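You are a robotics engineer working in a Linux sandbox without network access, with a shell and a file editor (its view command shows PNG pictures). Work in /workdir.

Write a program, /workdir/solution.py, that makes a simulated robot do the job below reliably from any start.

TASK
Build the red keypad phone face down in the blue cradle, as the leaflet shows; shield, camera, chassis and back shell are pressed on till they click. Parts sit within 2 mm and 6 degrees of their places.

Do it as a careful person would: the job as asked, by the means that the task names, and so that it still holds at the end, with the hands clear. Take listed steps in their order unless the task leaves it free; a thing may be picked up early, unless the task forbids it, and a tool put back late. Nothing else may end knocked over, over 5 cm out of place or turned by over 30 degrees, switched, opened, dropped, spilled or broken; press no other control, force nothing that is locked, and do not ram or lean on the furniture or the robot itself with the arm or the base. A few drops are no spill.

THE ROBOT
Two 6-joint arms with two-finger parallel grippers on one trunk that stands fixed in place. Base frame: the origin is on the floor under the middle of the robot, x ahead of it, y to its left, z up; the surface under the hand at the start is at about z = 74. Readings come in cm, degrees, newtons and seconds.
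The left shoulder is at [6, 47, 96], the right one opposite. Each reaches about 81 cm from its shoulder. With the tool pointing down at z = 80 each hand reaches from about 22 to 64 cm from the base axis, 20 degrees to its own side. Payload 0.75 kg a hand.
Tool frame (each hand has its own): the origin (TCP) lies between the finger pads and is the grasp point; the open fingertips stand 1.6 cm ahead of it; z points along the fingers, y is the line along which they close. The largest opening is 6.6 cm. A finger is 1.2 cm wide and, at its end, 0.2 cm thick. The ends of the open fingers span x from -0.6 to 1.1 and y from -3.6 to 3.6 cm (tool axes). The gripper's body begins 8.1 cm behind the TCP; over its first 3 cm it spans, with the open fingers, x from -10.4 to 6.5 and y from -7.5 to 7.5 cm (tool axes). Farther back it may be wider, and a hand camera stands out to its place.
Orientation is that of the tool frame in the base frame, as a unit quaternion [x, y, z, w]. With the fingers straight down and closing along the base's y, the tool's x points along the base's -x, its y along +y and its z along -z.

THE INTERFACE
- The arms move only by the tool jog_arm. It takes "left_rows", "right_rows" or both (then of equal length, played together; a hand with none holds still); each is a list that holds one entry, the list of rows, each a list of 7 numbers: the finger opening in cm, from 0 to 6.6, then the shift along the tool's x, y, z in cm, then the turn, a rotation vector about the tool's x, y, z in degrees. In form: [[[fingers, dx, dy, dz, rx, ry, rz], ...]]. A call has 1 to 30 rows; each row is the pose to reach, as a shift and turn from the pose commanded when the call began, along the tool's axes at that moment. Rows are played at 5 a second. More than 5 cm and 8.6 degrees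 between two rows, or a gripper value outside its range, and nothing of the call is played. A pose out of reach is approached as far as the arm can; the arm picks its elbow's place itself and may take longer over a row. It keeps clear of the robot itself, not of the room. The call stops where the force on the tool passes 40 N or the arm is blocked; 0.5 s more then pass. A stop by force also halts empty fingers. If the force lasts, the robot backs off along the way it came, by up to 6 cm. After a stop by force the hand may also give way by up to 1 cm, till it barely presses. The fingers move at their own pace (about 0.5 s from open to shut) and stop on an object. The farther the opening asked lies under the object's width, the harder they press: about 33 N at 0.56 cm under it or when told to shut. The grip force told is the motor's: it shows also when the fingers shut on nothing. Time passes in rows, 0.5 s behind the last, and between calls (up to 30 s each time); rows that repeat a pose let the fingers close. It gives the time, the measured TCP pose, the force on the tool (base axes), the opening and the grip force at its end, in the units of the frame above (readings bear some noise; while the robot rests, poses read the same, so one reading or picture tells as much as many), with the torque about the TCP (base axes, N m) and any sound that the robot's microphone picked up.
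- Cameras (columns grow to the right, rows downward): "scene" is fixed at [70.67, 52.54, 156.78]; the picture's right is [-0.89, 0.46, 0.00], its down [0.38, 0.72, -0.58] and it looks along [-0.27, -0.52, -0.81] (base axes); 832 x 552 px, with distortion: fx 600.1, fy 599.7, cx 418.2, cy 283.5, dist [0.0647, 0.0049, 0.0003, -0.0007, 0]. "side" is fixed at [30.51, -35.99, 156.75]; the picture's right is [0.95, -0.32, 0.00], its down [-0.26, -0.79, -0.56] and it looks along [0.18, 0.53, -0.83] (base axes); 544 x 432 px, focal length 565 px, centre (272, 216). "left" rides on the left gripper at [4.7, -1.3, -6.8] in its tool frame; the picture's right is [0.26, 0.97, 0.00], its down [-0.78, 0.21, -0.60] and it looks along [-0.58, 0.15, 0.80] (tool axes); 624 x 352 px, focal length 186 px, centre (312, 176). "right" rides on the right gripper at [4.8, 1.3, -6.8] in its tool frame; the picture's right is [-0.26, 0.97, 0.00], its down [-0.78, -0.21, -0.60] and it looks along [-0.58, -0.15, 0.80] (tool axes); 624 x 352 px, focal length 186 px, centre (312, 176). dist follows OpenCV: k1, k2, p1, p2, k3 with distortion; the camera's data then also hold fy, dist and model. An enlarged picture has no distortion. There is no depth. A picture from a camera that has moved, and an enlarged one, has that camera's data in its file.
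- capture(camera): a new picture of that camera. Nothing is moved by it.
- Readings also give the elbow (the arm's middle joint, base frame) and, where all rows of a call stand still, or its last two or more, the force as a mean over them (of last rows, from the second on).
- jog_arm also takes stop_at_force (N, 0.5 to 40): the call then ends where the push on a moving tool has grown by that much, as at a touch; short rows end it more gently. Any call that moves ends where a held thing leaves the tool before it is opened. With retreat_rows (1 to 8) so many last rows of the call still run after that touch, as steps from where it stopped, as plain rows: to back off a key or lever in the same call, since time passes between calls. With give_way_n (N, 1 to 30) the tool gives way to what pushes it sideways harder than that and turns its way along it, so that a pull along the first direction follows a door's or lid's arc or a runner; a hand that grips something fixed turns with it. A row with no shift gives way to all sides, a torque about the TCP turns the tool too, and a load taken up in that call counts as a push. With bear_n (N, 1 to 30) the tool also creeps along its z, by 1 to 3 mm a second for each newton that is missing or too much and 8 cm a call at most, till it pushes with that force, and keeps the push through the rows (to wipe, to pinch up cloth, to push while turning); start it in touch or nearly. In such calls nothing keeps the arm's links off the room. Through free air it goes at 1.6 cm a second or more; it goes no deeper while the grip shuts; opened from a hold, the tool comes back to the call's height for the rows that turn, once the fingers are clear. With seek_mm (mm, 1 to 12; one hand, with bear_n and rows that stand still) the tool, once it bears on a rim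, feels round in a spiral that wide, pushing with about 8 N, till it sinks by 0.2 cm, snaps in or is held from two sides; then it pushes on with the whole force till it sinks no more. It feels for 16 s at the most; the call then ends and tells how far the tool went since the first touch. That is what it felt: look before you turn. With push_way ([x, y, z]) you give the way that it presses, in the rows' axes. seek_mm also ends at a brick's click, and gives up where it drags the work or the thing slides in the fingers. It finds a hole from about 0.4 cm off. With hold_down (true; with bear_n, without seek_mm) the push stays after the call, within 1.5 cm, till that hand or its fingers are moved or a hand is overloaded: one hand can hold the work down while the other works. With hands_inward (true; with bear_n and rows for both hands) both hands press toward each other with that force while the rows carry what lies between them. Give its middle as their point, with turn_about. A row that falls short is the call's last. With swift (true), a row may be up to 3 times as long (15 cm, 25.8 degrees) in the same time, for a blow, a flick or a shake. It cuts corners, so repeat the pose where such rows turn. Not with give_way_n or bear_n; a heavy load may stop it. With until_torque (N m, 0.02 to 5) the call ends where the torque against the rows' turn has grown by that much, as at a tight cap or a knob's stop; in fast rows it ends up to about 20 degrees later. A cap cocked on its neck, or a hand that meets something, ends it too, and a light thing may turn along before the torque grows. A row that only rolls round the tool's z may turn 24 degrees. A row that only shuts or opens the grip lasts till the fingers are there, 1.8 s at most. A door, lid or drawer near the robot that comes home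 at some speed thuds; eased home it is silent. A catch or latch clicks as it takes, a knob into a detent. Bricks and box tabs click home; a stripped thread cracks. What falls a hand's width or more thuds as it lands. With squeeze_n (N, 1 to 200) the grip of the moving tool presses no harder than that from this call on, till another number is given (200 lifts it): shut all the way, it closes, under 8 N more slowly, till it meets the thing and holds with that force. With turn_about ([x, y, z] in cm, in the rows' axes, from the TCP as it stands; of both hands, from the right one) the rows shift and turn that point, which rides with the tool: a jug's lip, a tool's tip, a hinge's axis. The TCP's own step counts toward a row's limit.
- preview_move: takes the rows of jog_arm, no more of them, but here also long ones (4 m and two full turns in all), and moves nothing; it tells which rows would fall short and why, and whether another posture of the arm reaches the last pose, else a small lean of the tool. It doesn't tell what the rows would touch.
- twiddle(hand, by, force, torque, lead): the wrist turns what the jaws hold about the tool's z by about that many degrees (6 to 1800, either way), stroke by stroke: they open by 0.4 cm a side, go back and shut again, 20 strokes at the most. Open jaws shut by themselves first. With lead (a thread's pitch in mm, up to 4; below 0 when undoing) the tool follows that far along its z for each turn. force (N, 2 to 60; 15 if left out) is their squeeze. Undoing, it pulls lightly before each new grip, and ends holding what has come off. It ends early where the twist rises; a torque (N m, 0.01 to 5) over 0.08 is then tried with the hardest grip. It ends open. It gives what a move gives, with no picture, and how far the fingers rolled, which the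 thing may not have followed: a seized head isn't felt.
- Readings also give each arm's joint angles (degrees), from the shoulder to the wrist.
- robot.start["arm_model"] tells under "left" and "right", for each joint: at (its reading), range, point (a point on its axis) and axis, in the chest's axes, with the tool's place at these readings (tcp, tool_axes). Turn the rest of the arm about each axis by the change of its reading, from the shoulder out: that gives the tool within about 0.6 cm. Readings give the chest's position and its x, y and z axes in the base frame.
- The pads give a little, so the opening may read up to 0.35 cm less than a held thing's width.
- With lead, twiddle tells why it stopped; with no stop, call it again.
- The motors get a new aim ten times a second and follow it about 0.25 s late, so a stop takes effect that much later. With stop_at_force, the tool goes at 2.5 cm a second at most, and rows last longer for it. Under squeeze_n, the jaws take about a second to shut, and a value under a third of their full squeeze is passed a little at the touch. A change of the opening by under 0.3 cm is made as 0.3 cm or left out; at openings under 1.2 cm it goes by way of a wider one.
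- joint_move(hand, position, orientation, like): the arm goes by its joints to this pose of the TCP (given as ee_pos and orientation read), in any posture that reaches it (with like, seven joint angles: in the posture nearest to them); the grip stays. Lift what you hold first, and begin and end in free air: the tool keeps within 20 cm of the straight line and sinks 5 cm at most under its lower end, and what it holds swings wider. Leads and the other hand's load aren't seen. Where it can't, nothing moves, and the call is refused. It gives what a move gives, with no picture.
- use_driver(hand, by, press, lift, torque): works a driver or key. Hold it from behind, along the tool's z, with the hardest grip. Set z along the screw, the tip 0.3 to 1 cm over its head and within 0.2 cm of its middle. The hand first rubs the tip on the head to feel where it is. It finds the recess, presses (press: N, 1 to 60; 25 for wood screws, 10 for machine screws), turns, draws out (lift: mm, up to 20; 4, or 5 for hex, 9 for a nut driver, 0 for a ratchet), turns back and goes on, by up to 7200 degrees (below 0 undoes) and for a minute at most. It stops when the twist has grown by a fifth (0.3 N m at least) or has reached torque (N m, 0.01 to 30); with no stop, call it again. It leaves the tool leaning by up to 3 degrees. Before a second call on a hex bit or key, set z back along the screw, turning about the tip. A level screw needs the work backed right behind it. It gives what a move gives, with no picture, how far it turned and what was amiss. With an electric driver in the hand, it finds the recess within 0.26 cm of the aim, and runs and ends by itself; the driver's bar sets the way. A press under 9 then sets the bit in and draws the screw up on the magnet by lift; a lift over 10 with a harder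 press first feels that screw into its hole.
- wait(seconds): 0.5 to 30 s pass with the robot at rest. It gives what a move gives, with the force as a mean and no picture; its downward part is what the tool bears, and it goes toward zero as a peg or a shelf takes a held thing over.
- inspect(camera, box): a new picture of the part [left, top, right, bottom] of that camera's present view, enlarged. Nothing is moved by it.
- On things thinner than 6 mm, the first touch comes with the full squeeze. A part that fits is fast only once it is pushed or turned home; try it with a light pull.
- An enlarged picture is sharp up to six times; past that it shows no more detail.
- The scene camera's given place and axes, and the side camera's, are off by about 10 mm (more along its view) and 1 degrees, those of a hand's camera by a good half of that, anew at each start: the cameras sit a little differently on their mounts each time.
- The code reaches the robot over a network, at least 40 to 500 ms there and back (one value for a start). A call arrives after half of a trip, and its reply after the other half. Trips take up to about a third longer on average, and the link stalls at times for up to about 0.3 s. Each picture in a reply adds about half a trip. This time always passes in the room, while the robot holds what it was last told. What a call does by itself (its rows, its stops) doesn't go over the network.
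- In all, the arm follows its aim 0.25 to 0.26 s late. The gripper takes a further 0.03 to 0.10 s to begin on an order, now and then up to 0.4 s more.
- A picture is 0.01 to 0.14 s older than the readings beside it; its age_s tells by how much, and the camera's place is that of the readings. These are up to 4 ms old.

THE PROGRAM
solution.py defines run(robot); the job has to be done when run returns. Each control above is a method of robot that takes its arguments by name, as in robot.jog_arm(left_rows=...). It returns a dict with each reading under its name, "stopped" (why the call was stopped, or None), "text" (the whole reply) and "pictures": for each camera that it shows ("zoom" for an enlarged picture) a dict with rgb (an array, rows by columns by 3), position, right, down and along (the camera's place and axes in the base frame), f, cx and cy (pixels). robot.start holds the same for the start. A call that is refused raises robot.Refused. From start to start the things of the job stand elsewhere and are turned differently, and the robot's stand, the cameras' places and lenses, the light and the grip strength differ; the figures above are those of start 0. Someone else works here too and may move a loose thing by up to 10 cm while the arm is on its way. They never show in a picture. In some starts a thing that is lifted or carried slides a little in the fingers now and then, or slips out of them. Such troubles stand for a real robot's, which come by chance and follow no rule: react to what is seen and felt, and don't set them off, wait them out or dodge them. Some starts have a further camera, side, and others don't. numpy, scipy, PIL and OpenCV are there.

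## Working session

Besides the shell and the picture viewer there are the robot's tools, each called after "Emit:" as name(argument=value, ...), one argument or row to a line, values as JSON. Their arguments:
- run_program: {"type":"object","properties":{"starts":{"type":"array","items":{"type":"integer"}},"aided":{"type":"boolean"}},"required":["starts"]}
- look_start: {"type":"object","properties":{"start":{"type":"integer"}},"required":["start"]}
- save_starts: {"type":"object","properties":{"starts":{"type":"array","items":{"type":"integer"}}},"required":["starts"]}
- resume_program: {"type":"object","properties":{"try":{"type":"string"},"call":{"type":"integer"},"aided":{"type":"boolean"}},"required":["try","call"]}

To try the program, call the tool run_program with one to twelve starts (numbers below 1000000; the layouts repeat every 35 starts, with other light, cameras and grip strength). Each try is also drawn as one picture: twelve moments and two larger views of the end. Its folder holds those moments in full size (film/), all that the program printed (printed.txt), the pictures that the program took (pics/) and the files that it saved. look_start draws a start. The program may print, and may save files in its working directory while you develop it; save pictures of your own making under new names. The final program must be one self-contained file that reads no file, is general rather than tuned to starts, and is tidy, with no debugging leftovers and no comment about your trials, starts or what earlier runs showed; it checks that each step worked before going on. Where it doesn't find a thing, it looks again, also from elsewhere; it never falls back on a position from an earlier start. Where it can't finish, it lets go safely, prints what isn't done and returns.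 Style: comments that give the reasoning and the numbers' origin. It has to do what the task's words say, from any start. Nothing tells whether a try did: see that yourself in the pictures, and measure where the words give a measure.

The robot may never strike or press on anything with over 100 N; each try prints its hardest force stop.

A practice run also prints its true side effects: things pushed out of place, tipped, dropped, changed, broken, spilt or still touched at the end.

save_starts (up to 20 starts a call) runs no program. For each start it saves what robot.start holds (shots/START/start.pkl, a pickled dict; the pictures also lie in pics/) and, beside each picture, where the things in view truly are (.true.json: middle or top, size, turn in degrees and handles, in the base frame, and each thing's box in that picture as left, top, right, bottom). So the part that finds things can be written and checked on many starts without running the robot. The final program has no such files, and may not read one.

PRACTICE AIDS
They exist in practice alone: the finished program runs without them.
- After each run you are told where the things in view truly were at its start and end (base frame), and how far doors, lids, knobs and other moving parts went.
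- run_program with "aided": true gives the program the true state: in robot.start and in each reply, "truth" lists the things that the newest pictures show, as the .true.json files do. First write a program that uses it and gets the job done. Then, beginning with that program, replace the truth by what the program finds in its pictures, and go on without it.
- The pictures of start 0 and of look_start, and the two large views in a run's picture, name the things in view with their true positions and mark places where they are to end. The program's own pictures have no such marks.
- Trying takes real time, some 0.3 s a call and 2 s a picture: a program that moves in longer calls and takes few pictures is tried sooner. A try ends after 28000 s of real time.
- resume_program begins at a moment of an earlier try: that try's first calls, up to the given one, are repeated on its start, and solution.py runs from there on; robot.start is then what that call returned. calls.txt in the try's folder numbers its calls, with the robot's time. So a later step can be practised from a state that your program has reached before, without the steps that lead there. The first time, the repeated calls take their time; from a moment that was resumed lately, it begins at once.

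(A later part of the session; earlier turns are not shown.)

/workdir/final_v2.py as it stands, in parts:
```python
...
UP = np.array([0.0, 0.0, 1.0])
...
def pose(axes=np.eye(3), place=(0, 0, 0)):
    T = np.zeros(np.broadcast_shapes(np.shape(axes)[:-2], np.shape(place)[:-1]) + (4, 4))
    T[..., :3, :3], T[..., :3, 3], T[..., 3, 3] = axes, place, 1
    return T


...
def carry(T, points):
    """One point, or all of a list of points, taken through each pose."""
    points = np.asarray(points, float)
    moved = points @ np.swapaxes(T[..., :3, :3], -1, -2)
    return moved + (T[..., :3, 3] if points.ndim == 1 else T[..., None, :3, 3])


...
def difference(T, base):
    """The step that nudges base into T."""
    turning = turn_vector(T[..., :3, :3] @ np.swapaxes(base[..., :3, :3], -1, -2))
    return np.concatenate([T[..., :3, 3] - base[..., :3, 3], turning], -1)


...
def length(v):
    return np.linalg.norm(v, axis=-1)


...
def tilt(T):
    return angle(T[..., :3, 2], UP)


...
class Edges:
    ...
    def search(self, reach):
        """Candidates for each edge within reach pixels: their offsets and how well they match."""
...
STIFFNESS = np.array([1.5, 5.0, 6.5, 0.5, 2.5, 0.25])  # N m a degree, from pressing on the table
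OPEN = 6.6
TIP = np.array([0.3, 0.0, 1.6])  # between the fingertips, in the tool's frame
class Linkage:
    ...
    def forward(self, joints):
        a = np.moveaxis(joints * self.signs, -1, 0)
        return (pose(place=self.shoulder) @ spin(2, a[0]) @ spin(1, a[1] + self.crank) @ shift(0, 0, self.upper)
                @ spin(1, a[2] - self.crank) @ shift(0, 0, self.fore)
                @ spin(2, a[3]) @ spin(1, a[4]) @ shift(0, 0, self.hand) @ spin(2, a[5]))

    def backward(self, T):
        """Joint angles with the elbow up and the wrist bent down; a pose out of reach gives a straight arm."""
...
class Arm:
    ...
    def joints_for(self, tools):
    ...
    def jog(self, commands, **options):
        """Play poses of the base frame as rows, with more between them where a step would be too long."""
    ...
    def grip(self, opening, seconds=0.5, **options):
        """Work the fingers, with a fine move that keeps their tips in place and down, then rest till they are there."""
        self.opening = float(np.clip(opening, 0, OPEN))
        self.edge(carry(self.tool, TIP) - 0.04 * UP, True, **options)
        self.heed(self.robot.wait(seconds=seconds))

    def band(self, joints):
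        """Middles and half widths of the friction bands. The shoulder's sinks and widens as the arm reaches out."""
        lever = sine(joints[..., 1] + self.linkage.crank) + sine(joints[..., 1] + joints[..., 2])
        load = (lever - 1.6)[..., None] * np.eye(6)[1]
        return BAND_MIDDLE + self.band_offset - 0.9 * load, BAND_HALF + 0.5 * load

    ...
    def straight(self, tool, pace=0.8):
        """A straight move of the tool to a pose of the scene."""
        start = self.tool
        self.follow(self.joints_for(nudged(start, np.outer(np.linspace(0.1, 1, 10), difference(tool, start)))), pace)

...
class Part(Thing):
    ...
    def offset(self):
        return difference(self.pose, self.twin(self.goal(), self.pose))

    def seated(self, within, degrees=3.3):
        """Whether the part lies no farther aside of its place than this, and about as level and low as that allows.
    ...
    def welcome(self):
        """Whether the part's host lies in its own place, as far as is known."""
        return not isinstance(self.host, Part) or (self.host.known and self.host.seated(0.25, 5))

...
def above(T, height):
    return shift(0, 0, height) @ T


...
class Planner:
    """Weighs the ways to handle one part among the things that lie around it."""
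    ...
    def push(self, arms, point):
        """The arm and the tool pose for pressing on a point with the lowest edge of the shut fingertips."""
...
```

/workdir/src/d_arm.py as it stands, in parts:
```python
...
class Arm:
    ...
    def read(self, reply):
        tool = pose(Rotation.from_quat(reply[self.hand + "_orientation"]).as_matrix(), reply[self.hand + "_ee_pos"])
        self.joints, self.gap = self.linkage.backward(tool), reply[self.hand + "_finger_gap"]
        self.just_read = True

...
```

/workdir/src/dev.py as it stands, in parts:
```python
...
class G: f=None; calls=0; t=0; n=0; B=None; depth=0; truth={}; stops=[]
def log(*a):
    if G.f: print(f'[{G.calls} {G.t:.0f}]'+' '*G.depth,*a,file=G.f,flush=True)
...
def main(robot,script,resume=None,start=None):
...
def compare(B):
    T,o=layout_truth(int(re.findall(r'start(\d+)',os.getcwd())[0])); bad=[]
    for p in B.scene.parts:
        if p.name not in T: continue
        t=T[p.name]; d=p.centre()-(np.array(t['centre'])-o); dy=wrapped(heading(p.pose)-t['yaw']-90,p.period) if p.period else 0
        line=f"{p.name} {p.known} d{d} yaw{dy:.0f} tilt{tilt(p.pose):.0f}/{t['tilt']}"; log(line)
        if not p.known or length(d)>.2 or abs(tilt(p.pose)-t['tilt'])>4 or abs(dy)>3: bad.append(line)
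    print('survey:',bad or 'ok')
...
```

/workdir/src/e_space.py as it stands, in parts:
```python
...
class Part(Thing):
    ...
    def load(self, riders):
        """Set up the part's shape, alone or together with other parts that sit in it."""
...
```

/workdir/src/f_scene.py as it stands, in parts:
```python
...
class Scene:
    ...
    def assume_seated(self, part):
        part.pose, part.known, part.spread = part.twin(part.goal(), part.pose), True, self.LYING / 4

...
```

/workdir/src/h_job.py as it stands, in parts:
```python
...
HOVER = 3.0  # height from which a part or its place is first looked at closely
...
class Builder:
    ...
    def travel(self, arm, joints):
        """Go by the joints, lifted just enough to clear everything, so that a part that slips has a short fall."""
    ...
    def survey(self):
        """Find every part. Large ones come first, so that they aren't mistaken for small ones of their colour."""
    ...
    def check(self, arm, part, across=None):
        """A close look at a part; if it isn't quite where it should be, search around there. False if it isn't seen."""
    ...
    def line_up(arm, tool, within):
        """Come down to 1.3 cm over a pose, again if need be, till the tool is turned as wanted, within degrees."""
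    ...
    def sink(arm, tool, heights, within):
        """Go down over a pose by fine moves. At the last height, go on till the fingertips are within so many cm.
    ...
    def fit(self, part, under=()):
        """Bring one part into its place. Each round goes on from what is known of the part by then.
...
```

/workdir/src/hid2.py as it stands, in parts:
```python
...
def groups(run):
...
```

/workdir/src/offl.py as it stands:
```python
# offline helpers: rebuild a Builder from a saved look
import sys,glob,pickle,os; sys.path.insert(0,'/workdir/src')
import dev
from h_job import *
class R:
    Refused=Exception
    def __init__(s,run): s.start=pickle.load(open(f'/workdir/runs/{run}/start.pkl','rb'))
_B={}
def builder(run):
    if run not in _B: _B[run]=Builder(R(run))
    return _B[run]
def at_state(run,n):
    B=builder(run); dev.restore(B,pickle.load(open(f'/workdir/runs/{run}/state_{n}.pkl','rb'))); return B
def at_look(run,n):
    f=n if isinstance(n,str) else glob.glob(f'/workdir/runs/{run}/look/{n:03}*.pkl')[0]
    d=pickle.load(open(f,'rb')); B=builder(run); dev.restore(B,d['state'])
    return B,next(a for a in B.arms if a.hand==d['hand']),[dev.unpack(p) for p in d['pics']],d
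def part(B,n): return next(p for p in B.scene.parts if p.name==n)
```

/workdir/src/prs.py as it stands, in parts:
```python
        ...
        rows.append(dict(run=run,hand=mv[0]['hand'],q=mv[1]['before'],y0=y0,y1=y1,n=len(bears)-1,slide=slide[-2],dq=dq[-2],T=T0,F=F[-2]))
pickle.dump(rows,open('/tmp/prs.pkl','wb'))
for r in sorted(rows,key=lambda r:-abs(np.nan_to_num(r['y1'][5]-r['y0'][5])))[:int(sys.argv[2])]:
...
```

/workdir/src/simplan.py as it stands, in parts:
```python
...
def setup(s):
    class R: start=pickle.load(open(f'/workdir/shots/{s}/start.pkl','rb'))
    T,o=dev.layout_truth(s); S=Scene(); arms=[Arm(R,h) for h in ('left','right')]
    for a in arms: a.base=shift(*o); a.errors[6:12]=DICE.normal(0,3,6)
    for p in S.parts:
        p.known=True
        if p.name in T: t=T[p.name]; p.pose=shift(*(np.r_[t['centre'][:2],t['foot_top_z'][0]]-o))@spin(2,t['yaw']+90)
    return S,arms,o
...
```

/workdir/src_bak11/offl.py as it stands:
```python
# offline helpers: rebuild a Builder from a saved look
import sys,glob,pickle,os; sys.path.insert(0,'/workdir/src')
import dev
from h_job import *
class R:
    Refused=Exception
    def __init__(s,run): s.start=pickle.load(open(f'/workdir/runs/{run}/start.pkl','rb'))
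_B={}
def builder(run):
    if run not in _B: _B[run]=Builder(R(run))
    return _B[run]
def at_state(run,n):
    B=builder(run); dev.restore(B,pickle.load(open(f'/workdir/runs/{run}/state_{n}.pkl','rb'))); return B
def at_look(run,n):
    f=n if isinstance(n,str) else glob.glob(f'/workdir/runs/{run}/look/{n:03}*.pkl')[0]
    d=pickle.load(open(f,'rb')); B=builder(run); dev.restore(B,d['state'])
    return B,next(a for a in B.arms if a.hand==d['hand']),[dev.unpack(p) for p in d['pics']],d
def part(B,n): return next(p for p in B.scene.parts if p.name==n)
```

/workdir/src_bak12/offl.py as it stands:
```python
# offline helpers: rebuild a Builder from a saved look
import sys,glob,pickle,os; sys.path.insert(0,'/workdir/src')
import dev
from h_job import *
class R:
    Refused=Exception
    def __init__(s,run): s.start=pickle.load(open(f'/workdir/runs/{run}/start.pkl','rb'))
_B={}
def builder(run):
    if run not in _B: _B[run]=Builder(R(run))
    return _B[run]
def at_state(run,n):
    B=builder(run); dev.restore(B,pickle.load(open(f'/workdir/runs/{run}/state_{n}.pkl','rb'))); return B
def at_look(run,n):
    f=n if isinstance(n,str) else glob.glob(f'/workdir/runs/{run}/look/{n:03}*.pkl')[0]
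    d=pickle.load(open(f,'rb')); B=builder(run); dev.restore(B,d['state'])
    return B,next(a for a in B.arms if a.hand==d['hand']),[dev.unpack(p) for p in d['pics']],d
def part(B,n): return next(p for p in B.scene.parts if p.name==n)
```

```bash
cd /workdir
cat > src/xp.py <<'EOF'
# press experiment (aided): how much does each way of pressing twist the camera before it clicks?
import dev
from h_job import *
from dev import log,G
class Done(Exception): pass
REP=[0]
FORCES=[4,4,4,6,6,6,8,8,10,12,12,20,20,20,20,20]
def truth(arm,tag):
    G.truth.pop('camera',None); arm.robot.capture(camera=arm.hand); t=G.truth.get('camera')
    log('XP',REP[0],tag,'truth',t and (t['centre'],t['yaw'],t['tilt'],t['foot_top_z']),'tip',carry(arm.tool,TIP),'q',arm.joints,'snaps',arm.snaps)
def leads(arm,point):
    heights = carry(arm.linkage.forward(arm.joints + 0.01 * np.eye(7, 6, -1)), point)[:, 2]
    return np.degrees(heights[0] - heights[1:]) / STIFFNESS
def play(arm,rows):
    rows=np.array(rows); rows[:,1]=np.minimum(rows[:,1],arm.linkage.farthest); arm.jog(arm.linkage.forward(rows))
def act(arm,tool,edge,method,force):
    if method==0:
        arm.edge(carry(tool, TIP), touching=True); truth(arm,'touch')
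        per,rest=leads(arm,edge),arm.linkage.backward(arm.command)
        play(arm,rest+np.outer(np.r_[np.linspace(0, force, 6)[1:], force, force],per))
    elif method==1:   # no touch; straight on from 2.5 mm above, in one row
        per,rest=leads(arm,edge),arm.linkage.backward(arm.command)
        middle,half=arm.band(arm.joints); rest=arm.joints+middle+half*np.eye(6)[1]
        gap=(carry(arm.tool,TIP)-carry(tool,TIP))[2]
        down=arm.joints_for(above(arm.tool,-gap))-arm.joints
        log('XP gap',round(gap,2),'down',down,'per',per,'slack',arm.linkage.backward(arm.command)-arm.joints-middle)
        rest=rest+down
        play(arm,[rest+force*per]*2)
    else:   # touch, then only the shoulder moves
        arm.edge(carry(tool, TIP)+0.06*UP, touching=True); truth(arm,'touch')
        per=leads(arm,edge); middle,half=arm.band(arm.joints); rest=arm.joints+middle+half*np.eye(6)[1]
        play(arm,[rest+force*per*[1,1,.8,1,.6,1]]*2)
    truth(arm,f'ramp m{method} f{force}')
    play(arm,rest+np.outer(np.linspace(force, 0, 3)[1:],per))
def press(self,part):
    top = part.high * UP
    while REP[0]<3*len(FORCES):
        point = carry(part.pose, top)
        arm, tool, edge = Planner(self.scene, part).push(self.arms, point)
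        if length(difference(arm.tool,above(tool,HOVER))[:3])>1 or arm is not self.active or arm.gap<6 or length(difference(arm.tool,tool)[3:])>5:
            self.travel(arm, arm.joints_for(above(tool, HOVER)))
            if not (self.check(arm, part) and part.welcome() and part.seated(0.3, 5)): return
        method,force=(REP[0]+SEED)%3,FORCES[REP[0]//3]; REP[0]+=1
        t=G.truth.get('camera'); log('XP',REP[0],'start truth',t and (t['centre'],t['yaw'],t['tilt'],t['foot_top_z']),'seen',part.offset(),'lean',round(float(180-tilt(tool))),'zdir',tool[:2,2])
        arm.opening = 0
        tool = pose(place=carry(part.pose, top) - point) @ tool
        self.line_up(arm, tool, 2)
        part.known = False
        if self.sink(arm, tool, (0.6, 0.25), 0.07):
            log('XP',REP[0],'aim tip',carry(tool,TIP),'miss',carry(arm.tool,TIP)-carry(tool,TIP)); act(arm,tool,edge,method,force)
        arm.opening=2.0; 
        arm.opening=0; arm.straight(above(arm.tool, 3))
        arm.grip(OPEN)
        part.spread = self.scene.LOOSE
        self.check(arm, part)
        t=G.truth.get('camera'); log('XP',REP[0],'end truth',t and (t['centre'],t['yaw'],t['tilt'],t['foot_top_z']),'seen',part.offset())
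        if arm.snaps or G.calls>LIMIT: raise Done
        if not (part.known and part.seated(0.3,3.3)): return
    raise Done
SEED=0; LIMIT=800
def script(B):
    global SEED
    import os,re
    SEED=int(re.findall(r'start(\d+)',os.getcwd())[0])
    Builder.press=press; B.survey(); P={p.name:p for p in B.scene.parts}; P['shield'].clicks=False
    for n in ('housing','board'): B.fit(P[n]); P[n].fitted=True
    try: B.fit(P['camera'])
    except Done: pass
EOF
cat > solution.py <<'EOF'
import sys; sys.path.insert(0,'/workdir/src')
import dev, xp
def run(robot): dev.main(robot,xp.script)
EOF
ls runs/049_start2107/state_*; grep -a "PRESS camera" runs/049_start2107/log.txt
```

```text
runs/049_start2107/state_1008.pkl
runs/049_start2107/state_101.pkl
runs/049_start2107/state_1053.pkl
runs/049_start2107/state_1076.pkl
runs/049_start2107/state_142.pkl
runs/049_start2107/state_179.pkl
runs/049_start2107/state_233.pkl
runs/049_start2107/state_285.pkl
runs/049_start2107/state_334.pkl
runs/049_start2107/state_379.pkl
runs/049_start2107/state_391.pkl
runs/049_start2107/state_449.pkl
runs/049_start2107/state_459.pkl
runs/049_start2107/state_501.pkl
runs/049_start2107/state_548.pkl
runs/049_start2107/state_563.pkl
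runs/049_start2107/state_600.pkl
runs/049_start2107/state_683.pkl
runs/049_start2107/state_698.pkl
runs/049_start2107/state_775.pkl
runs/049_start2107/state_781.pkl
runs/049_start2107/state_827.pkl
runs/049_start2107/state_83.pkl
runs/049_start2107/state_845.pkl
runs/049_start2107/state_895.pkl
runs/049_start2107/state_939.pkl
runs/049_start2107/state_993.pkl
runs/049_start2107/state_999.pkl
[683 904]  PRESS camera
```

```bash
cd /workdir && ./py - <<'EOF'
import offl,dev,xp,sys
from h_job import *
B=offl.at_state('049_start2107',683)
class F:
    Refused=KeyError
    def __init__(s,start): s.start=start
    def rep(s):
        r=dict(text='',stopped=None)
        for a in B.arms:
            q=a.linkage.backward(a.command); m,h=a.band(q); q=np.clip(a.joints,q-m-h,q-m+h); T=a.linkage.forward(q)
            r.update({a.hand+'_orientation':Rotation.from_matrix(T[:3,:3]).as_quat(),a.hand+'_ee_pos':T[:3,3],a.hand+'_finger_gap':a.opening})
        dev.G.calls+=1
        return r
    def jog_arm(s,**k): return s.rep()
    def wait(s,**k): return s.rep()
    def capture(s,**k): dev.G.truth['camera']=dict(centre=[0,0,0],yaw=-90,tilt=0,foot_top_z=[1,2]); return {}
for a in B.arms: a.robot=F(a.robot.start)
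def chk(self,arm,part,across=None): part.known=True; return True
Builder.check=chk; dev.G.f=sys.stdout; xp.LIMIT=40; xp.SEED=0
try: xp.press(B,offl.part(B,'camera'))
except xp.Done: print('done')
EOF
```

```text
[1 0] XP 1 start truth None seen [ 0.12 -0.14  0.13 -6.38 -5.13 -0.29] lean 28 zdir [ 0.41 -0.23]
[6 0] XP 1 aim tip [ 5.13 -0.23  3.54] miss [-0.03  0.08  0.21]
[7 0] XP 1 touch truth ([0, 0, 0], -90, 0, [1, 2]) tip [ 5.1  -0.16  3.75] q [  43.95   61.06   45.33   -8.86   47.38 -159.52] snaps 1
[8 0] XP 1 ramp m0 f4 truth ([0, 0, 0], -90, 0, [1, 2]) tip [ 4.98 -0.04  3.12] q [  43.95   61.59   45.33   -8.86   47.38 -159.52] snaps 1
[12 0] XP 1 end truth ([0, 0, 0], -90, 0, [1, 2]) seen [ 0.12 -0.14  0.13 -6.38 -5.13 -0.29]
done
```

```bash
cd /workdir && ./py - <<'EOF'
import offl,dev,xp,sys,pickle,io
from h_job import *
rows=pickle.load(open('/tmp/prs.pkl','rb'))
for r in sorted(rows,key=lambda r:-abs(np.nan_to_num(r['y1'][5]-r['y0'][5]))): print(r['run'][:13].ljust(13),np.round(r['y0'],2),'->',round(r['y1'][5],1),'n',r['n'])
B=offl.at_state('049_start2107',683)
class F:
    Refused=KeyError
    def __init__(s,start): s.start=start
    def rep(s):
        r=dict(text='',stopped=None)
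        for a in B.arms:
            q=a.linkage.backward(a.command); m,h=a.band(q); q=np.clip(a.joints,q-m-h,q-m+h); T=a.linkage.forward(q)
            r.update({a.hand+'_orientation':Rotation.from_matrix(T[:3,:3]).as_quat(),a.hand+'_ee_pos':T[:3,3],a.hand+'_finger_gap':a.opening})
        dev.G.calls+=1
        return r
    def jog_arm(s,**k): return s.rep()
    def wait(s,**k): return s.rep()
    def capture(s,**k): dev.G.truth['camera']=dict(centre=[0,0,0],yaw=-90,tilt=0,foot_top_z=[1,2]); return {}
for a in B.arms: a.robot=F(a.robot.start); a.snaps=0
def chk(self,arm,part,across=None): part.known=True; self.scene.assume_seated(part); return True
Builder.check=chk; dev.G.f=io.StringIO(); xp.LIMIT=30; xp.SEED=0
try: xp.press(B,offl.part(B,'camera'))
except xp.Done: print('done')
print('\n'.join(l[:170] for l in dev.G.f.getvalue().split('\n') if 'gap' in l or 'ramp' in l))
EOF
```

```text
049_start2107 [ 0.09 -0.18  0.1  -8.18 -5.52 -0.16] -> 5.9 n 1
041_start103  [ 0.05  0.09  0.16  6.1  -1.88 -3.29] -> -9.2 n 4
044_start128  [ 0.11  0.07  0.14  4.95 -5.35 -5.2 ] -> 0.2 n 1
036_start55   [ 0.07 -0.03  0.21 -1.28 -2.85  2.51] -> 7.0 n 1
041_start52   [-0.03  0.    0.   -0.19  0.04  2.72] -> 7.2 n 4
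036_start69   [-0.02 -0.1   0.14 -6.98 -1.2   1.5 ] -> -1.0 n 1
044_start144  [ 0.06  0.02  0.13  1.88 -3.02 -1.05] -> -3.2 n 1
041_start44   [ 0.09  0.01  0.09  0.03 -8.97 -0.29] -> -2.2 n 1
044_start110  [ 0.13  0.04  0.28  2.87 -6.71  0.36] -> 1.8 n 1
036_start40   [-0.04 -0.    0.01 -0.08 -0.06 -0.17] -> -1.6 n 1
036_start54   [-0.09 -0.1   0.18 -5.14  3.74 -0.03] -> -1.4 n 1
041_start66   [-0.02  0.11  0.13  6.05  1.74  0.9 ] -> 2.2 n 1
036_start38   [ -0.04   0.    -0.     0.1    0.03 -10.65] -> -9.6 n 2
041_start92   [ 0.04 -0.09  0.17 -6.98 -2.61  0.13] -> 1.2 n 1
044_start125  [-0.03  0.   -0.    0.05  0.02 -0.39] -> 0.6 n 4
044_start143  [ 0.11 -0.    0.32  0.28 -5.78  0.18] -> -0.8 n 1
044_start115  [-0.07  0.16 -0.01  6.69 -1.12  0.02] -> -0.9 n 1
041_start97   [ 0.1  -0.11  0.09 -6.63 -6.85 -1.04] -> -0.2 n 2
041_start47   [ 0.06 -0.17  0.23 -8.41 -2.52  0.72] -> -0.0 n 1
041_start52   [-0.01 -0.02  0.01 -0.49 -0.04  0.9 ] -> 0.2 n 1
044_start135  [-0.05 -0.    0.26  0.68  4.51 -0.13] -> 0.6 n 1
041_start103  [ 0.06  0.13  0.25  8.32 -2.51  0.18] -> -0.5 n 1
041_start108  [-0.25 -0.05  0.14  0.71  4.39  0.51] -> -0.1 n 4
041_start48   [-0.03 -0.05  0.01 -0.04  0.15 -0.15] -> 0.4 n 1
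044_start116  [-0.06  0.03  0.01 -0.08  0.19  0.71] -> 0.1 n 1
044_start142  [ 0.    0.07  0.01  0.23 -0.19 -0.41] -> 0.1 n 2
037_start42   [-0.03 -0.06 -0.01 -0.3   0.36 -0.24] -> 0.2 n 1
041_start90   [ 0.12 -0.05  0.31 -2.37 -6.52  0.59] -> 0.2 n 1
044_start140  [ 0.05  0.03 -0.01  0.35  0.21  0.01] -> -0.3 n 1
049_start9139 [ 0.    0.04  0.    0.53  0.01 -0.62] -> -0.3 n 1
038_start73   [-0.2   0.02  0.19  1.43 11.76 -0.27] -> -0.5 n 1
041_start103  [-0.13  0.15 -0.    0.33  0.23  0.6 ] -> 0.4 n 4
041_start61   [-0.07  0.01  0.02 -0.05 -0.01  0.35] -> 0.2 n 1
044_start119  [ 0.1   0.02  0.18  0.59 -6.83  0.62] -> 0.5 n 2
041_start100  [-0.19  0.01  0.16  1.4  10.9  -0.26] -> -0.2 n 1
044_start124  [-0.02 -0.    0.01 -0.11 -0.06 -0.96] -> -0.9 n 1
041_start108  [-0.22 -0.02  0.09 -0.16  9.23 -0.1 ] -> -0.1 n 3
done
[8 0] XP 1 ramp m0 f4 truth ([0, 0, 0], -90, 0, [1, 2]) tip [ 4.95 -0.    3.01] q [  43.95   61.56   45.62   -8.9    47.12 -159.46] snaps 0
[17 0] XP gap 0.4 down [ 0.    0.38  0.03 -0.06 -0.41  0.09] per [ 0.    0.13  0.06  0.05  0.04 -0.  ] slack [ 0.1   0.76  0.14 -0.    0.25  0.03]
[18 0] XP 2 ramp m1 f4 truth ([0, 0, 0], -90, 0, [1, 2]) tip [4.92 0.05 2.73] q [  43.95   61.62   46.07   -9.03   46.6  -159.25] snaps 0
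[28 0] XP 3 ramp m2 f4 truth ([0, 0, 0], -90, 0, [1, 2]) tip [ 4.95 -0.02  2.79] q [  43.95   61.87   45.42   -8.84   47.07 -159.45] snaps 0
```

Emit:
run_program(
  starts=[2107,103,55,52,646584,749161,125,128],
  aided=true,
)

```text
start 2107: the program ran to its end; ended at 923 s after 662 calls; force stops 0; side effects: none; picture: runs/056_start2107/film.png
truly, at the start (base frame, cm): front housing middle [58.0, 12.0, 75.6], turned -90.0 degrees; display module middle [45.5, 28.8, 75.3], turned -90.0 degrees; rubber keypad middle [45.5, 12.0, 75.4], turned -90.0 degrees; earpiece capsule middle [49.3, 18.4, 74.6], turned -64.0 degrees; blue microphone middle [44.9, -17.9, 74.6], turned -103.0 degrees; green main board middle [58.0, -8.0, 75.3], turned -90.0 degrees; brass buzzer motor middle [43.9, -8.3, 74.6], turned -92.0 degrees; round loudspeaker middle [57.6, 27.5, 74.7], turned -74.0 degrees; white torch lamp middle [45.5, 18.0, 75.4], turned -90.0 degrees; yellow battery middle [44.7, -22.2, 75.4], turned -95.0 degrees; processor shield middle [48.4, -14.8, 74.6], turned -99.0 degrees; camera module middle [52.0, -24.0, 74.9], turned -75.0 degrees; grey chassis middle [58.0, 21.0, 75.7], turned -90.0 degrees; red back shell middle [58.0, -17.0, 75.5], turned -90.0 degrees; stage clip middle [45.3, -36.0, 75.8], turned -90.0 degrees
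truly, at the end (base frame, cm): front housing middle [51.5, 2.0, 75.9], turned -90.0 degrees; display module middle [45.5, 28.8, 75.3], turned -90.0 degrees; rubber keypad middle [45.5, 12.0, 75.4], turned -90.0 degrees; earpiece capsule middle [49.3, 18.4, 74.6], turned -64.0 degrees; blue microphone middle [44.9, -17.9, 74.6], turned -103.0 degrees; green main board middle [51.7, 1.8, 76.3], turned -88.0 degrees; brass buzzer motor middle [43.9, -8.3, 74.6], turned -92.0 degrees; round loudspeaker middle [57.6, 27.5, 74.7], turned -74.0 degrees; white torch lamp middle [45.5, 18.0, 75.4], turned -90.0 degrees; yellow battery middle [44.7, -22.2, 75.4], turned -95.0 degrees; processor shield middle [48.4, -14.8, 74.6], turned -99.0 degrees; camera module middle [56.5, 2.0, 76.5], turned -85.0 degrees; grey chassis middle [58.0, 21.0, 75.7], turned -90.0 degrees; red back shell middle [58.0, -17.0, 75.5], turned -90.0 degrees; keypad phone leaflet middle [82.2, 3.5, 87.3], turned -91.0 degrees; stage clip middle [45.3, -41.5, 75.8], turned -90.0 degrees
survey: ok
calls 662 t 923 real 1281 cpu 111 stops [] fitted 2

start 103: the program ran to its end; ended at 1754 s after 1382 calls; force stops 0; side effects: none; picture: runs/056_start103/film.png
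truly, at the start (base frame, cm): front housing middle [58.0, 12.0, 75.6], turned -90.0 degrees; display module middle [45.5, 28.8, 75.3], turned -90.0 degrees; rubber keypad middle [45.5, 12.0, 75.4], turned -90.0 degrees; earpiece capsule middle [47.9, 21.5, 74.6], turned -100.0 degrees; blue microphone middle [44.7, -17.4, 74.6], turned -119.0 degrees; green main board middle [58.0, -8.0, 75.3], turned -90.0 degrees; brass buzzer motor middle [47.8, -5.9, 74.6], turned -80.0 degrees; round loudspeaker middle [51.5, 27.2, 74.7], turned -89.0 degrees; white torch lamp middle [44.7, 17.0, 74.7], turned -91.0 degrees; yellow battery middle [45.2, -22.0, 75.4], turned -90.0 degrees; processor shield middle [46.4, -11.4, 75.1], turned -82.0 degrees; camera module middle [56.5, -22.9, 74.9], turned -64.0 degrees; grey chassis middle [58.0, 21.0, 75.7], turned -90.0 degrees; red back shell middle [57.7, -17.1, 75.5], turned -92.0 degrees; teal back cover middle [48.8, 55.5, 76.3], turned -90.0 degrees; smartphone frame middle [48.8, 55.5, 76.0], turned -90.0 degrees
truly, at the end (base frame, cm): front housing middle [51.5, 2.0, 75.9], turned -90.0 degrees; display module middle [45.5, 28.8, 75.3], turned -90.0 degrees; rubber keypad middle [45.5, 12.0, 75.4], turned -90.0 degrees; earpiece capsule middle [47.9, 21.5, 74.6], turned -100.0 degrees; blue microphone middle [44.7, -17.4, 74.6], turned -119.0 degrees; green main board middle [51.5, 2.0, 76.1], turned -90.0 degrees; brass buzzer motor middle [47.8, -5.9, 74.6], turned -80.0 degrees; round loudspeaker middle [51.5, 27.2, 74.7], turned -89.0 degrees; white torch lamp middle [44.7, 17.0, 74.7], turned -91.0 degrees; yellow battery middle [45.2, -22.0, 75.4], turned -90.0 degrees; processor shield middle [46.4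, -11.4, 75.1], turned -82.0 degrees; camera module middle [56.3, 1.9, 76.7], turned -92.0 degrees; grey chassis middle [58.0, 21.0, 75.7], turned -90.0 degrees; red back shell middle [57.7, -17.1, 75.5], turned -92.0 degrees; keypad phone leaflet middle [79.7, 4.9, 87.3], turned -81.0 degrees; stage clip middle [45.3, -41.5, 75.8], turned -90.0 degrees
survey: ok
calls 1382 t 1753 real 2614 cpu 267 stops [] fitted 2

start 55: the program ran to its end; ended at 1071 s after 811 calls; force stops 0; side effects: none; picture: runs/056_start55/film.png
truly, at the start (base frame, cm): front housing middle [58.0, 7.0, 75.6], turned -90.0 degrees; display module middle [45.5, 23.8, 75.3], turned -90.0 degrees; rubber keypad middle [45.5, 7.0, 75.4], turned -90.0 degrees; earpiece capsule middle [46.6, 17.5, 74.6], turned -84.0 degrees; blue microphone middle [46.4, -21.4, 74.7], turned -90.0 degrees; green main board middle [58.0, -13.0, 75.3], turned -90.0 degrees; brass buzzer motor middle [44.5, -12.3, 74.6], turned -112.0 degrees; round loudspeaker middle [58.5, 22.8, 74.7], turned -70.0 degrees; white torch lamp middle [46.6, 14.2, 74.7], turned -103.0 degrees; yellow battery middle [47.2, -27.0, 75.4], turned -90.0 degrees; processor shield middle [45.0, -16.7, 75.1], turned -88.0 degrees; camera module middle [48.8, -19.9, 74.9], turned -80.0 degrees; grey chassis middle [58.0, 16.0, 75.7], turned -90.0 degrees; red back shell middle [58.0, -22.0, 75.5], turned -90.0 degrees; stage clip middle [45.3, -41.0, 75.8], turned -90.0 degrees; microscope column middle [62.0, -39.8, 83.3], turned -90.0 degrees
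truly, at the end (base frame, cm): front housing middle [51.5, -3.0, 75.9], turned -90.0 degrees; display module middle [45.5, 23.8, 75.3], turned -90.0 degrees; rubber keypad middle [45.5, 7.0, 75.4], turned -90.0 degrees; earpiece capsule middle [46.6, 17.5, 74.6], turned -84.0 degrees; blue microphone middle [46.4, -21.4, 74.7], turned -90.0 degrees; green main board middle [51.6, -3.0, 76.1], turned -90.0 degrees; brass buzzer motor middle [44.5, -12.3, 74.6], turned -112.0 degrees; round loudspeaker middle [58.5, 22.8, 74.7], turned -70.0 degrees; white torch lamp middle [46.6, 14.2, 74.7], turned -103.0 degrees; yellow battery middle [47.2, -27.0, 75.4], turned -90.0 degrees; processor shield middle [44.6, -17.3, 75.0], turned -81.0 degrees; camera module middle [56.4, -3.0, 76.7], turned -98.0 degrees; grey chassis middle [58.0, 16.0, 75.7], turned -90.0 degrees; red back shell middle [58.0, -22.0, 75.5], turned -90.0 degrees; keypad phone leaflet middle [77.3, -4.0, 87.3], turned -88.0 degrees; teal back cover middle [48.8, 50.5, 76.3], turned -90.0 degrees
survey: ok
calls 811 t 1071 real 1747 cpu 241 stops [] fitted 2

start 52: the program ran to its end; ended at 1206 s after 1008 calls; force stops 0; side effects: none; picture: runs/056_start52/film.png
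truly, at the start (base frame, cm): front housing middle [58.0, 12.0, 75.6], turned -90.0 degrees; display module middle [45.5, 28.8, 75.3], turned -90.0 degrees; rubber keypad middle [45.5, 12.0, 75.4], turned -90.0 degrees; earpiece capsule middle [48.0, 22.6, 74.6], turned -97.0 degrees; blue microphone middle [46.9, -14.6, 74.6], turned -75.0 degrees; green main board middle [58.0, -8.0, 75.3], turned -90.0 degrees; brass buzzer motor middle [44.0, -6.5, 74.6], turned -87.0 degrees; round loudspeaker middle [59.6, 28.4, 74.7], turned -105.0 degrees; white torch lamp middle [47.7, 17.5, 74.7], turned -79.0 degrees; yellow battery middle [45.5, -22.2, 75.4], turned -90.0 degrees; processor shield middle [49.2, -9.5, 74.6], turned -71.0 degrees; camera module middle [60.3, -23.8, 74.9], turned -117.0 degrees; grey chassis middle [58.0, 21.0, 75.7], turned -90.0 degrees; red back shell middle [58.0, -17.0, 75.5], turned -90.0 degrees; stage clip middle [45.3, -36.0, 75.8], turned -90.0 degrees; stage clip middle [45.3, -41.5, 75.8], turned -90.0 degrees
truly, at the end (base frame, cm): front housing middle [51.5, 2.0, 75.9], turned -90.0 degrees; display module middle [45.5, 28.8, 75.3], turned -90.0 degrees; rubber keypad middle [45.5, 12.0, 75.4], turned -90.0 degrees; earpiece capsule middle [48.0, 22.6, 74.6], turned -97.0 degrees; blue microphone middle [46.9, -14.6, 74.6], turned -75.0 degrees; green main board middle [51.4, 2.0, 76.1], turned -90.0 degrees; brass buzzer motor middle [44.0, -6.5, 74.6], turned -87.0 degrees; round loudspeaker middle [59.6, 28.4, 74.7], turned -105.0 degrees; white torch lamp middle [47.7, 17.5, 74.7], turned -79.0 degrees; yellow battery middle [45.5, -22.2, 75.4], turned -90.0 degrees; processor shield middle [49.2, -9.5, 74.6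], turned -71.0 degrees; camera module middle [56.2, 2.0, 76.7], turned -89.0 degrees; grey chassis middle [58.0, 21.0, 75.7], turned -90.0 degrees; red back shell middle [58.0, -17.0, 75.5], turned -90.0 degrees; keypad phone leaflet middle [80.1, 5.8, 87.3], turned -86.0 degrees; stage clip middle [45.3, -41.5, 75.8], turned -90.0 degrees
survey: ok
calls 1008 t 1206 real 2030 cpu 251 stops [] fitted 2

start 646584: the program ran to its end; ended at 1127 s after 822 calls; force stops 0; side effects: none; picture: runs/056_start646584/film.png
truly, at the start (base frame, cm): front housing middle [53.0, 17.0, 75.6], turned -90.0 degrees; display module middle [40.5, 33.8, 75.3], turned -90.0 degrees; rubber keypad middle [40.5, 17.0, 75.4], turned -90.0 degrees; earpiece capsule middle [50.8, 32.2, 74.6], turned -77.0 degrees; blue microphone middle [44.0, -9.9, 74.6], turned -108.0 degrees; green main board middle [53.0, -3.0, 75.3], turned -90.0 degrees; brass buzzer motor middle [40.4, -3.4, 74.6], turned -87.0 degrees; round loudspeaker middle [54.7, 33.3, 74.7], turned -68.0 degrees; white torch lamp middle [41.4, 28.0, 75.0], turned -75.0 degrees; yellow battery middle [40.5, -17.2, 75.4], turned -91.0 degrees; processor shield middle [44.3, -3.1, 74.6], turned -80.0 degrees; camera module middle [47.9, -19.6, 74.9], turned -103.0 degrees; grey chassis middle [53.0, 26.0, 75.7], turned -90.0 degrees; red back shell middle [53.0, -12.0, 75.5], turned -90.0 degrees; stage clip middle [40.3, -31.0, 75.8], turned -90.0 degrees; microscope column middle [57.0, -29.8, 83.3], turned -90.0 degrees
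truly, at the end (base frame, cm): front housing middle [46.5, 7.0, 75.9], turned -90.0 degrees; display module middle [40.5, 33.8, 75.3], turned -90.0 degrees; rubber keypad middle [40.5, 17.0, 75.4], turned -90.0 degrees; earpiece capsule middle [50.8, 32.2, 74.6], turned -77.0 degrees; blue microphone middle [44.0, -9.9, 74.6], turned -108.0 degrees; green main board middle [46.6, 6.9, 76.1], turned -90.0 degrees; brass buzzer motor middle [40.4, -3.4, 74.6], turned -87.0 degrees; round loudspeaker middle [54.7, 33.3, 74.7], turned -68.0 degrees; white torch lamp middle [41.4, 28.0, 75.0], turned -75.0 degrees; yellow battery middle [40.5, -17.2, 75.4], turned -91.0 degrees; processor shield middle [44.3, -3.1, 74.6], turned -80.0 degrees; camera module middle [51.4, 6.9, 76.7], turned -94.0 degrees; grey chassis middle [53.0, 26.0, 75.7], turned -90.0 degrees; red back shell middle [53.0, -12.0, 75.5], turned -90.0 degrees; keypad phone leaflet middle [75.8, 7.4, 87.3], turned -98.0 degrees; stage clip middle [40.3, -36.5, 75.8], turned -90.0 degrees
survey: ok
calls 822 t 1126 real 1621 cpu 183 stops [99] fitted 2

start 749161: the program ran to its end; ended at 906 s after 605 calls; force stops 0; side effects: none; picture: runs/056_start749161/film.png
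truly, at the start (base frame, cm): front housing middle [58.0, 22.0, 75.6], turned -90.0 degrees; display module middle [45.5, 38.8, 75.3], turned -90.0 degrees; rubber keypad middle [45.5, 22.0, 75.4], turned -90.0 degrees; earpiece capsule middle [49.1, 29.1, 74.6], turned -88.0 degrees; blue microphone middle [44.4, -5.9, 74.6], turned -88.0 degrees; green main board middle [57.8, 2.0, 75.3], turned -90.0 degrees; brass buzzer motor middle [48.1, 5.0, 74.6], turned -88.0 degrees; round loudspeaker middle [52.0, 37.9, 74.7], turned -100.0 degrees; white torch lamp middle [45.5, 28.0, 75.4], turned -90.0 degrees; yellow battery middle [45.5, -12.2, 75.4], turned -90.0 degrees; processor shield middle [46.8, -0.6, 75.0], turned -74.0 degrees; camera module middle [52.9, -14.1, 75.0], turned -106.0 degrees; grey chassis middle [58.0, 31.0, 75.7], turned -90.0 degrees; red back shell middle [57.8, -6.8, 75.5], turned -92.0 degrees; stage clip middle [45.3, -26.0, 75.8], turned -90.0 degrees; microscope column middle [62.0, -24.8, 83.3], turned -90.0 degrees
truly, at the end (base frame, cm): front housing middle [51.5, 12.0, 75.9], turned -90.0 degrees; display module middle [45.5, 38.8, 75.3], turned -90.0 degrees; rubber keypad middle [45.5, 22.0, 75.4], turned -90.0 degrees; earpiece capsule middle [49.1, 29.1, 74.6], turned -88.0 degrees; blue microphone middle [44.4, -5.9, 74.6], turned -88.0 degrees; green main board middle [51.5, 12.0, 76.1], turned -90.0 degrees; brass buzzer motor middle [48.1, 5.0, 74.6], turned -88.0 degrees; round loudspeaker middle [52.0, 37.9, 74.7], turned -100.0 degrees; white torch lamp middle [45.5, 28.0, 75.4], turned -90.0 degrees; yellow battery middle [45.5, -12.2, 75.4], turned -90.0 degrees; processor shield middle [46.8, -0.6,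 75.0], turned -74.0 degrees; camera module middle [56.3, 12.0, 76.7], turned -89.0 degrees; grey chassis middle [58.0, 31.0, 75.7], turned -90.0 degrees; red back shell middle [57.8, -6.8, 75.5], turned -92.0 degrees; keypad phone leaflet middle [80.2, 21.0, 87.3], turned -92.0 degrees; stage plate middle [45.5, -40.0, 74.9], turned -90.0 degrees
survey: ok
    try: r=f(*a,**k)
           ~^^^^^^^^
  File "/workdir/src/h_job.py", line 359, in fit
    raise Trouble(f"the {part.name} does not go into its place")
a_geometry.Trouble: the camera does not go into its place

calls 605 t 905 real 1472 cpu 260 stops [] fitted 2

start 125: the program ran to its end; ended at 1214 s after 818 calls; force stops 0; side effects: none; picture: runs/056_start125/film.png
truly, at the start (base frame, cm): front housing middle [58.0, 7.0, 75.6], turned -90.0 degrees; display module middle [45.5, 23.8, 75.3], turned -90.0 degrees; rubber keypad middle [45.5, 7.0, 75.4], turned -90.0 degrees; earpiece capsule middle [46.6, 17.5, 74.6], turned -84.0 degrees; blue microphone middle [46.4, -21.4, 74.7], turned -90.0 degrees; green main board middle [58.0, -13.0, 75.3], turned -90.0 degrees; brass buzzer motor middle [44.5, -12.3, 74.6], turned -112.0 degrees; round loudspeaker middle [58.5, 22.8, 74.7], turned -70.0 degrees; white torch lamp middle [46.6, 14.3, 74.7], turned -103.0 degrees; yellow battery middle [47.2, -27.0, 75.4], turned -90.0 degrees; processor shield middle [45.0, -16.7, 75.1], turned -88.0 degrees; camera module middle [48.8, -19.9, 74.9], turned -80.0 degrees; grey chassis middle [58.0, 16.0, 75.7], turned -90.0 degrees; red back shell middle [58.0, -22.0, 75.5], turned -90.0 degrees; stage clip middle [45.3, -41.0, 75.8], turned -90.0 degrees; teal back cover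 middle [48.8, 50.5, 76.3], turned -90.0 degrees
truly, at the end (base frame, cm): front housing middle [51.5, -3.0, 75.9], turned -90.0 degrees; display module middle [45.5, 23.8, 75.3], turned -90.0 degrees; rubber keypad middle [45.5, 7.0, 75.4], turned -90.0 degrees; earpiece capsule middle [46.6, 17.5, 74.6], turned -84.0 degrees; blue microphone middle [46.4, -21.4, 74.7], turned -90.0 degrees; green main board middle [51.5, -3.0, 76.1], turned -90.0 degrees; brass buzzer motor middle [44.5, -12.3, 74.6], turned -112.0 degrees; round loudspeaker middle [58.5, 22.8, 74.7], turned -70.0 degrees; white torch lamp middle [46.6, 14.3, 74.7], turned -103.0 degrees; yellow battery middle [47.2, -27.0, 75.4], turned -90.0 degrees; processor shield middle [45.0, -16.7, 75.1], turned -88.0 degrees; camera module middle [56.3, -3.1, 76.7], turned -94.0 degrees; grey chassis middle [58.0, 16.0, 75.7], turned -90.0 degrees; red back shell middle [58.0, -22.0, 75.5], turned -90.0 degrees; keypad phone leaflet middle [77.3, -4.0, 87.3], turned -88.0 degrees; teal back cover middle [48.8, 50.5, 76.3], turned -90.0 degrees
survey: ok
calls 818 t 1214 real 1858 cpu 276 stops [] fitted 2

start 128: the program ran to its end; ended at 1617 s after 1100 calls; force stops 0; side effects: none; picture: runs/056_start128/film.png
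truly, at the start (base frame, cm): front housing middle [53.0, 17.0, 75.6], turned -90.0 degrees; display module middle [40.5, 33.8, 75.3], turned -90.0 degrees; rubber keypad middle [40.5, 17.0, 75.4], turned -90.0 degrees; earpiece capsule middle [44.6, 21.5, 74.6], turned -88.0 degrees; blue microphone middle [38.9, -12.2, 74.6], turned -99.0 degrees; green main board middle [53.0, -3.0, 75.3], turned -90.0 degrees; brass buzzer motor middle [43.8, -1.0, 74.6], turned -81.0 degrees; round loudspeaker middle [56.7, 32.9, 74.7], turned -116.0 degrees; white torch lamp middle [42.0, 27.0, 74.7], turned -72.0 degrees; yellow battery middle [41.9, -16.9, 75.4], turned -91.0 degrees; processor shield middle [44.2, -5.7, 74.6], turned -84.0 degrees; camera module middle [57.2, -18.8, 74.9], turned -120.0 degrees; grey chassis middle [53.0, 26.0, 75.7], turned -90.0 degrees; red back shell middle [53.0, -12.0, 75.5], turned -90.0 degrees; stage clip middle [40.3, -31.0, 75.8], turned -90.0 degrees; microscope column middle [57.0, -29.8, 83.3], turned -90.0 degrees
truly, at the end (base frame, cm): front housing middle [46.5, 7.0, 75.9], turned -90.0 degrees; display module middle [40.5, 33.8, 75.3], turned -90.0 degrees; rubber keypad middle [40.5, 17.0, 75.4], turned -90.0 degrees; earpiece capsule middle [43.7, 24.5, 74.6], turned -88.0 degrees; blue microphone middle [38.9, -12.2, 74.6], turned -99.0 degrees; green main board middle [46.5, 7.1, 76.1], turned -90.0 degrees; brass buzzer motor middle [43.8, -1.0, 74.6], turned -81.0 degrees; round loudspeaker middle [56.7, 32.9, 74.7], turned -116.0 degrees; white torch lamp middle [42.0, 27.0, 74.7], turned -72.0 degrees; yellow battery middle [41.9, -16.9, 75.4], turned -91.0 degrees; processor shield middle [44.2, -5.7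, 74.6], turned -84.0 degrees; camera module middle [51.3, 7.0, 76.5], turned -90.0 degrees; grey chassis middle [53.0, 26.0, 75.7], turned -90.0 degrees; red back shell middle [53.0, -12.0, 75.5], turned -90.0 degrees; keypad phone leaflet middle [72.5, -3.9, 87.3], turned -94.0 degrees; stage clip middle [40.3, -36.5, 75.8], turned -90.0 degrees
survey: ['earpiece True d[-0.86  2.98  0.01] yaw0 tilt0/0']
calls 1100 t 1616 real 2401 cpu 225 stops [] fitted 2
```

```bash
cd /workdir && cp final_v2.py solution.py && cat > src/xa.py <<'EOF'
import glob,re,numpy as np,sys
def tr(s):
    m=re.search(r'truth \(\[(.*?)\], (\S+), (\S+), \[(.*?)\]',s)
    return m and dict(c=np.array(eval(m.group(1))),yaw=(float(m.group(2))+45)%90-45,tilt=float(m.group(3)),z=eval(m.group(4)))
def vec(s): return np.array([float(x) for x in re.findall(r'-?\d+\.?\d*',s)])
def load(pat):
    R=[]
    for f in sorted(glob.glob(f'/workdir/runs/{pat}/log.txt')):
        reps={}
        for l in open(f,errors='ignore'):
            m=re.search(r'XP (\d+) (\w+)',l)
            if not m: continue
            r=reps.setdefault(int(m.group(1)),dict(run=f.split('/')[-2][9:],rep=int(m.group(1))))
            k=m.group(2)
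            if k=='aim': r['aim']=vec(l.split('aim tip')[1])[:3]; r['miss']=vec(l.split('miss')[1])[:3]; continue
            r[k]=tr(l)
            if k in('touch','ramp'): r[k+'_tip']=vec(l.split(' tip ')[1])[:3]; r[k+'_q']=vec(l.split(' q ')[1])[:6]; r['snaps']=int(l.split('snaps')[1])
            if k=='ramp': r['m'],r['f']=map(int,re.search(r'm(\d+) f(\d+)',l).groups())
            if k=='start': r['lean']=int(re.search(r'lean (\d+)',l).group(1)); r['seen0']=vec(l.split('seen')[1])[:6]; r['zdir']=vec(l.split('zdir')[1])
            if k=='end': r['seen1']=vec(l.split('seen')[1])[:6]
        R+=[r for r in reps.values() if r.get('ramp') and r.get('start')]
    return R
if __name__=='__main__':
    R=load(sys.argv[1]); print(len(R))
    for run in dict.fromkeys(r['run'] for r in R):
        S=[r for r in R if r['run']==run]
        print(run,'lean',S[0]['lean'],' '.join(f"m{r['m']}f{r['f']}:{r['start']['yaw']:.0f}"+(f">{r['touch']['yaw']:.0f}" if r.get('touch') else '')+f">{r['ramp']['yaw']:.0f}"+(f"t{r['ramp']['tilt']:.0f}" if r['ramp']['tilt']>1 else '')+('!' if r['snaps'] else '') for r in S))
    for m in sorted({r['m'] for r in R}):
        d=np.abs([r['ramp']['yaw']-r['start']['yaw'] for r in R if r['m']==m]); print(m,len(d),np.bincount(d.astype(int)),'tilt',np.bincount([int(r['ramp']['tilt']) for r in R if r['m']==m]))
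EOF
python3 src/xa.py '056*'
```

```text
73
103 lean 28 m1f4:-2>-2t4
125 lean 24 m2f4:0>0>0t5 m0f4:0>0>0t4 m1f4:0>0t5 m2f4:-2>-2>-2t5 m0f4:-3>-3>-3t5 m1f4:-3>-3t4 m2f4:-3>-3>-3t4 m0f4:-3>-3>-3t5 m1f4:-4>-4t6
128 lean 8 m2f4:0>0>0 m0f4:0>0>-1 m1f4:-1>-1 m2f4:-1>-1>-1 m0f4:-2>-2>-2 m1f4:-1>-1t3 m2f4:-1>-1>-1t3 m0f4:-1>-1>-2t4 m1f4:-2>-2t4 m2f6:-3>-3>-3t4 m0f6:0>0>0t4!
2107 lean 28 m1f4:0>5t3 m2f4:5>5>5t3 m0f4:5>5>5t5 m1f4:5>5t4 m2f4:5>5>5t4 m0f4:0>0>0t4 m1f4:0>0t4 m2f4:1>1>1t5 m0f4:2>2>2t4 m1f6:1>1t5 m2f6:1>1>1t6 m0f6:2>2>1t7 m1f6:2>2t6 m2f6:2>5>5t4 m0f6:4>4>4t4 m1f6:4>3t4 m2f6:2>2>3t5 m0f6:3>2>3t8 m1f8:5>5t6
52 lean 28 m1f4:0>0t3 m2f4:2>2>2t4 m0f4:2>2>2t4 m1f4:3>3t4 m2f4:4>4>4t3 m0f4:1>1>1t3
55 lean 24 m1f4:-1>-1 m2f4:-1>-1>-1t5 m0f4:-1>-1>-1t4 m1f4:-1>-1t4 m2f4:-5>-5>-5t4 m0f4:-5>-5>-5t4 m1f4:-6>-6t4 m2f4:-8>-8>-8t5 m0f4:-8>-8>-8t4 m1f6:-8>-8t6
646584 lean 12 m0f4:0>0>0t3 m1f4:0>0t3 m2f4:0>0>0t3 m0f4:0>-1>-1t4 m1f4:1>1t4 m2f4:0>0>0t3 m0f4:0>0>0t4 m1f4:0>0t4 m2f4:0>0>0t3 m0f6:0>0>0t4 m1f6:-1>0t5 m2f6:0>0>0t3 m0f6:0>0>-1t2 m1f6:-1>-1t4 m2f6:-2>-2>-2t3 m0f6:-2>-2>-2t4 m1f6:-2>-2t4
0 24 [19  5] tilt [ 1  1  1  2 14  3  0  1  1]
1 26 [23  2  0  0  0  1] tilt [ 0  2  0  4 13  3  4]
2 23 [21  1  0  1] tilt [1 1 0 8 6 6 1]
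```

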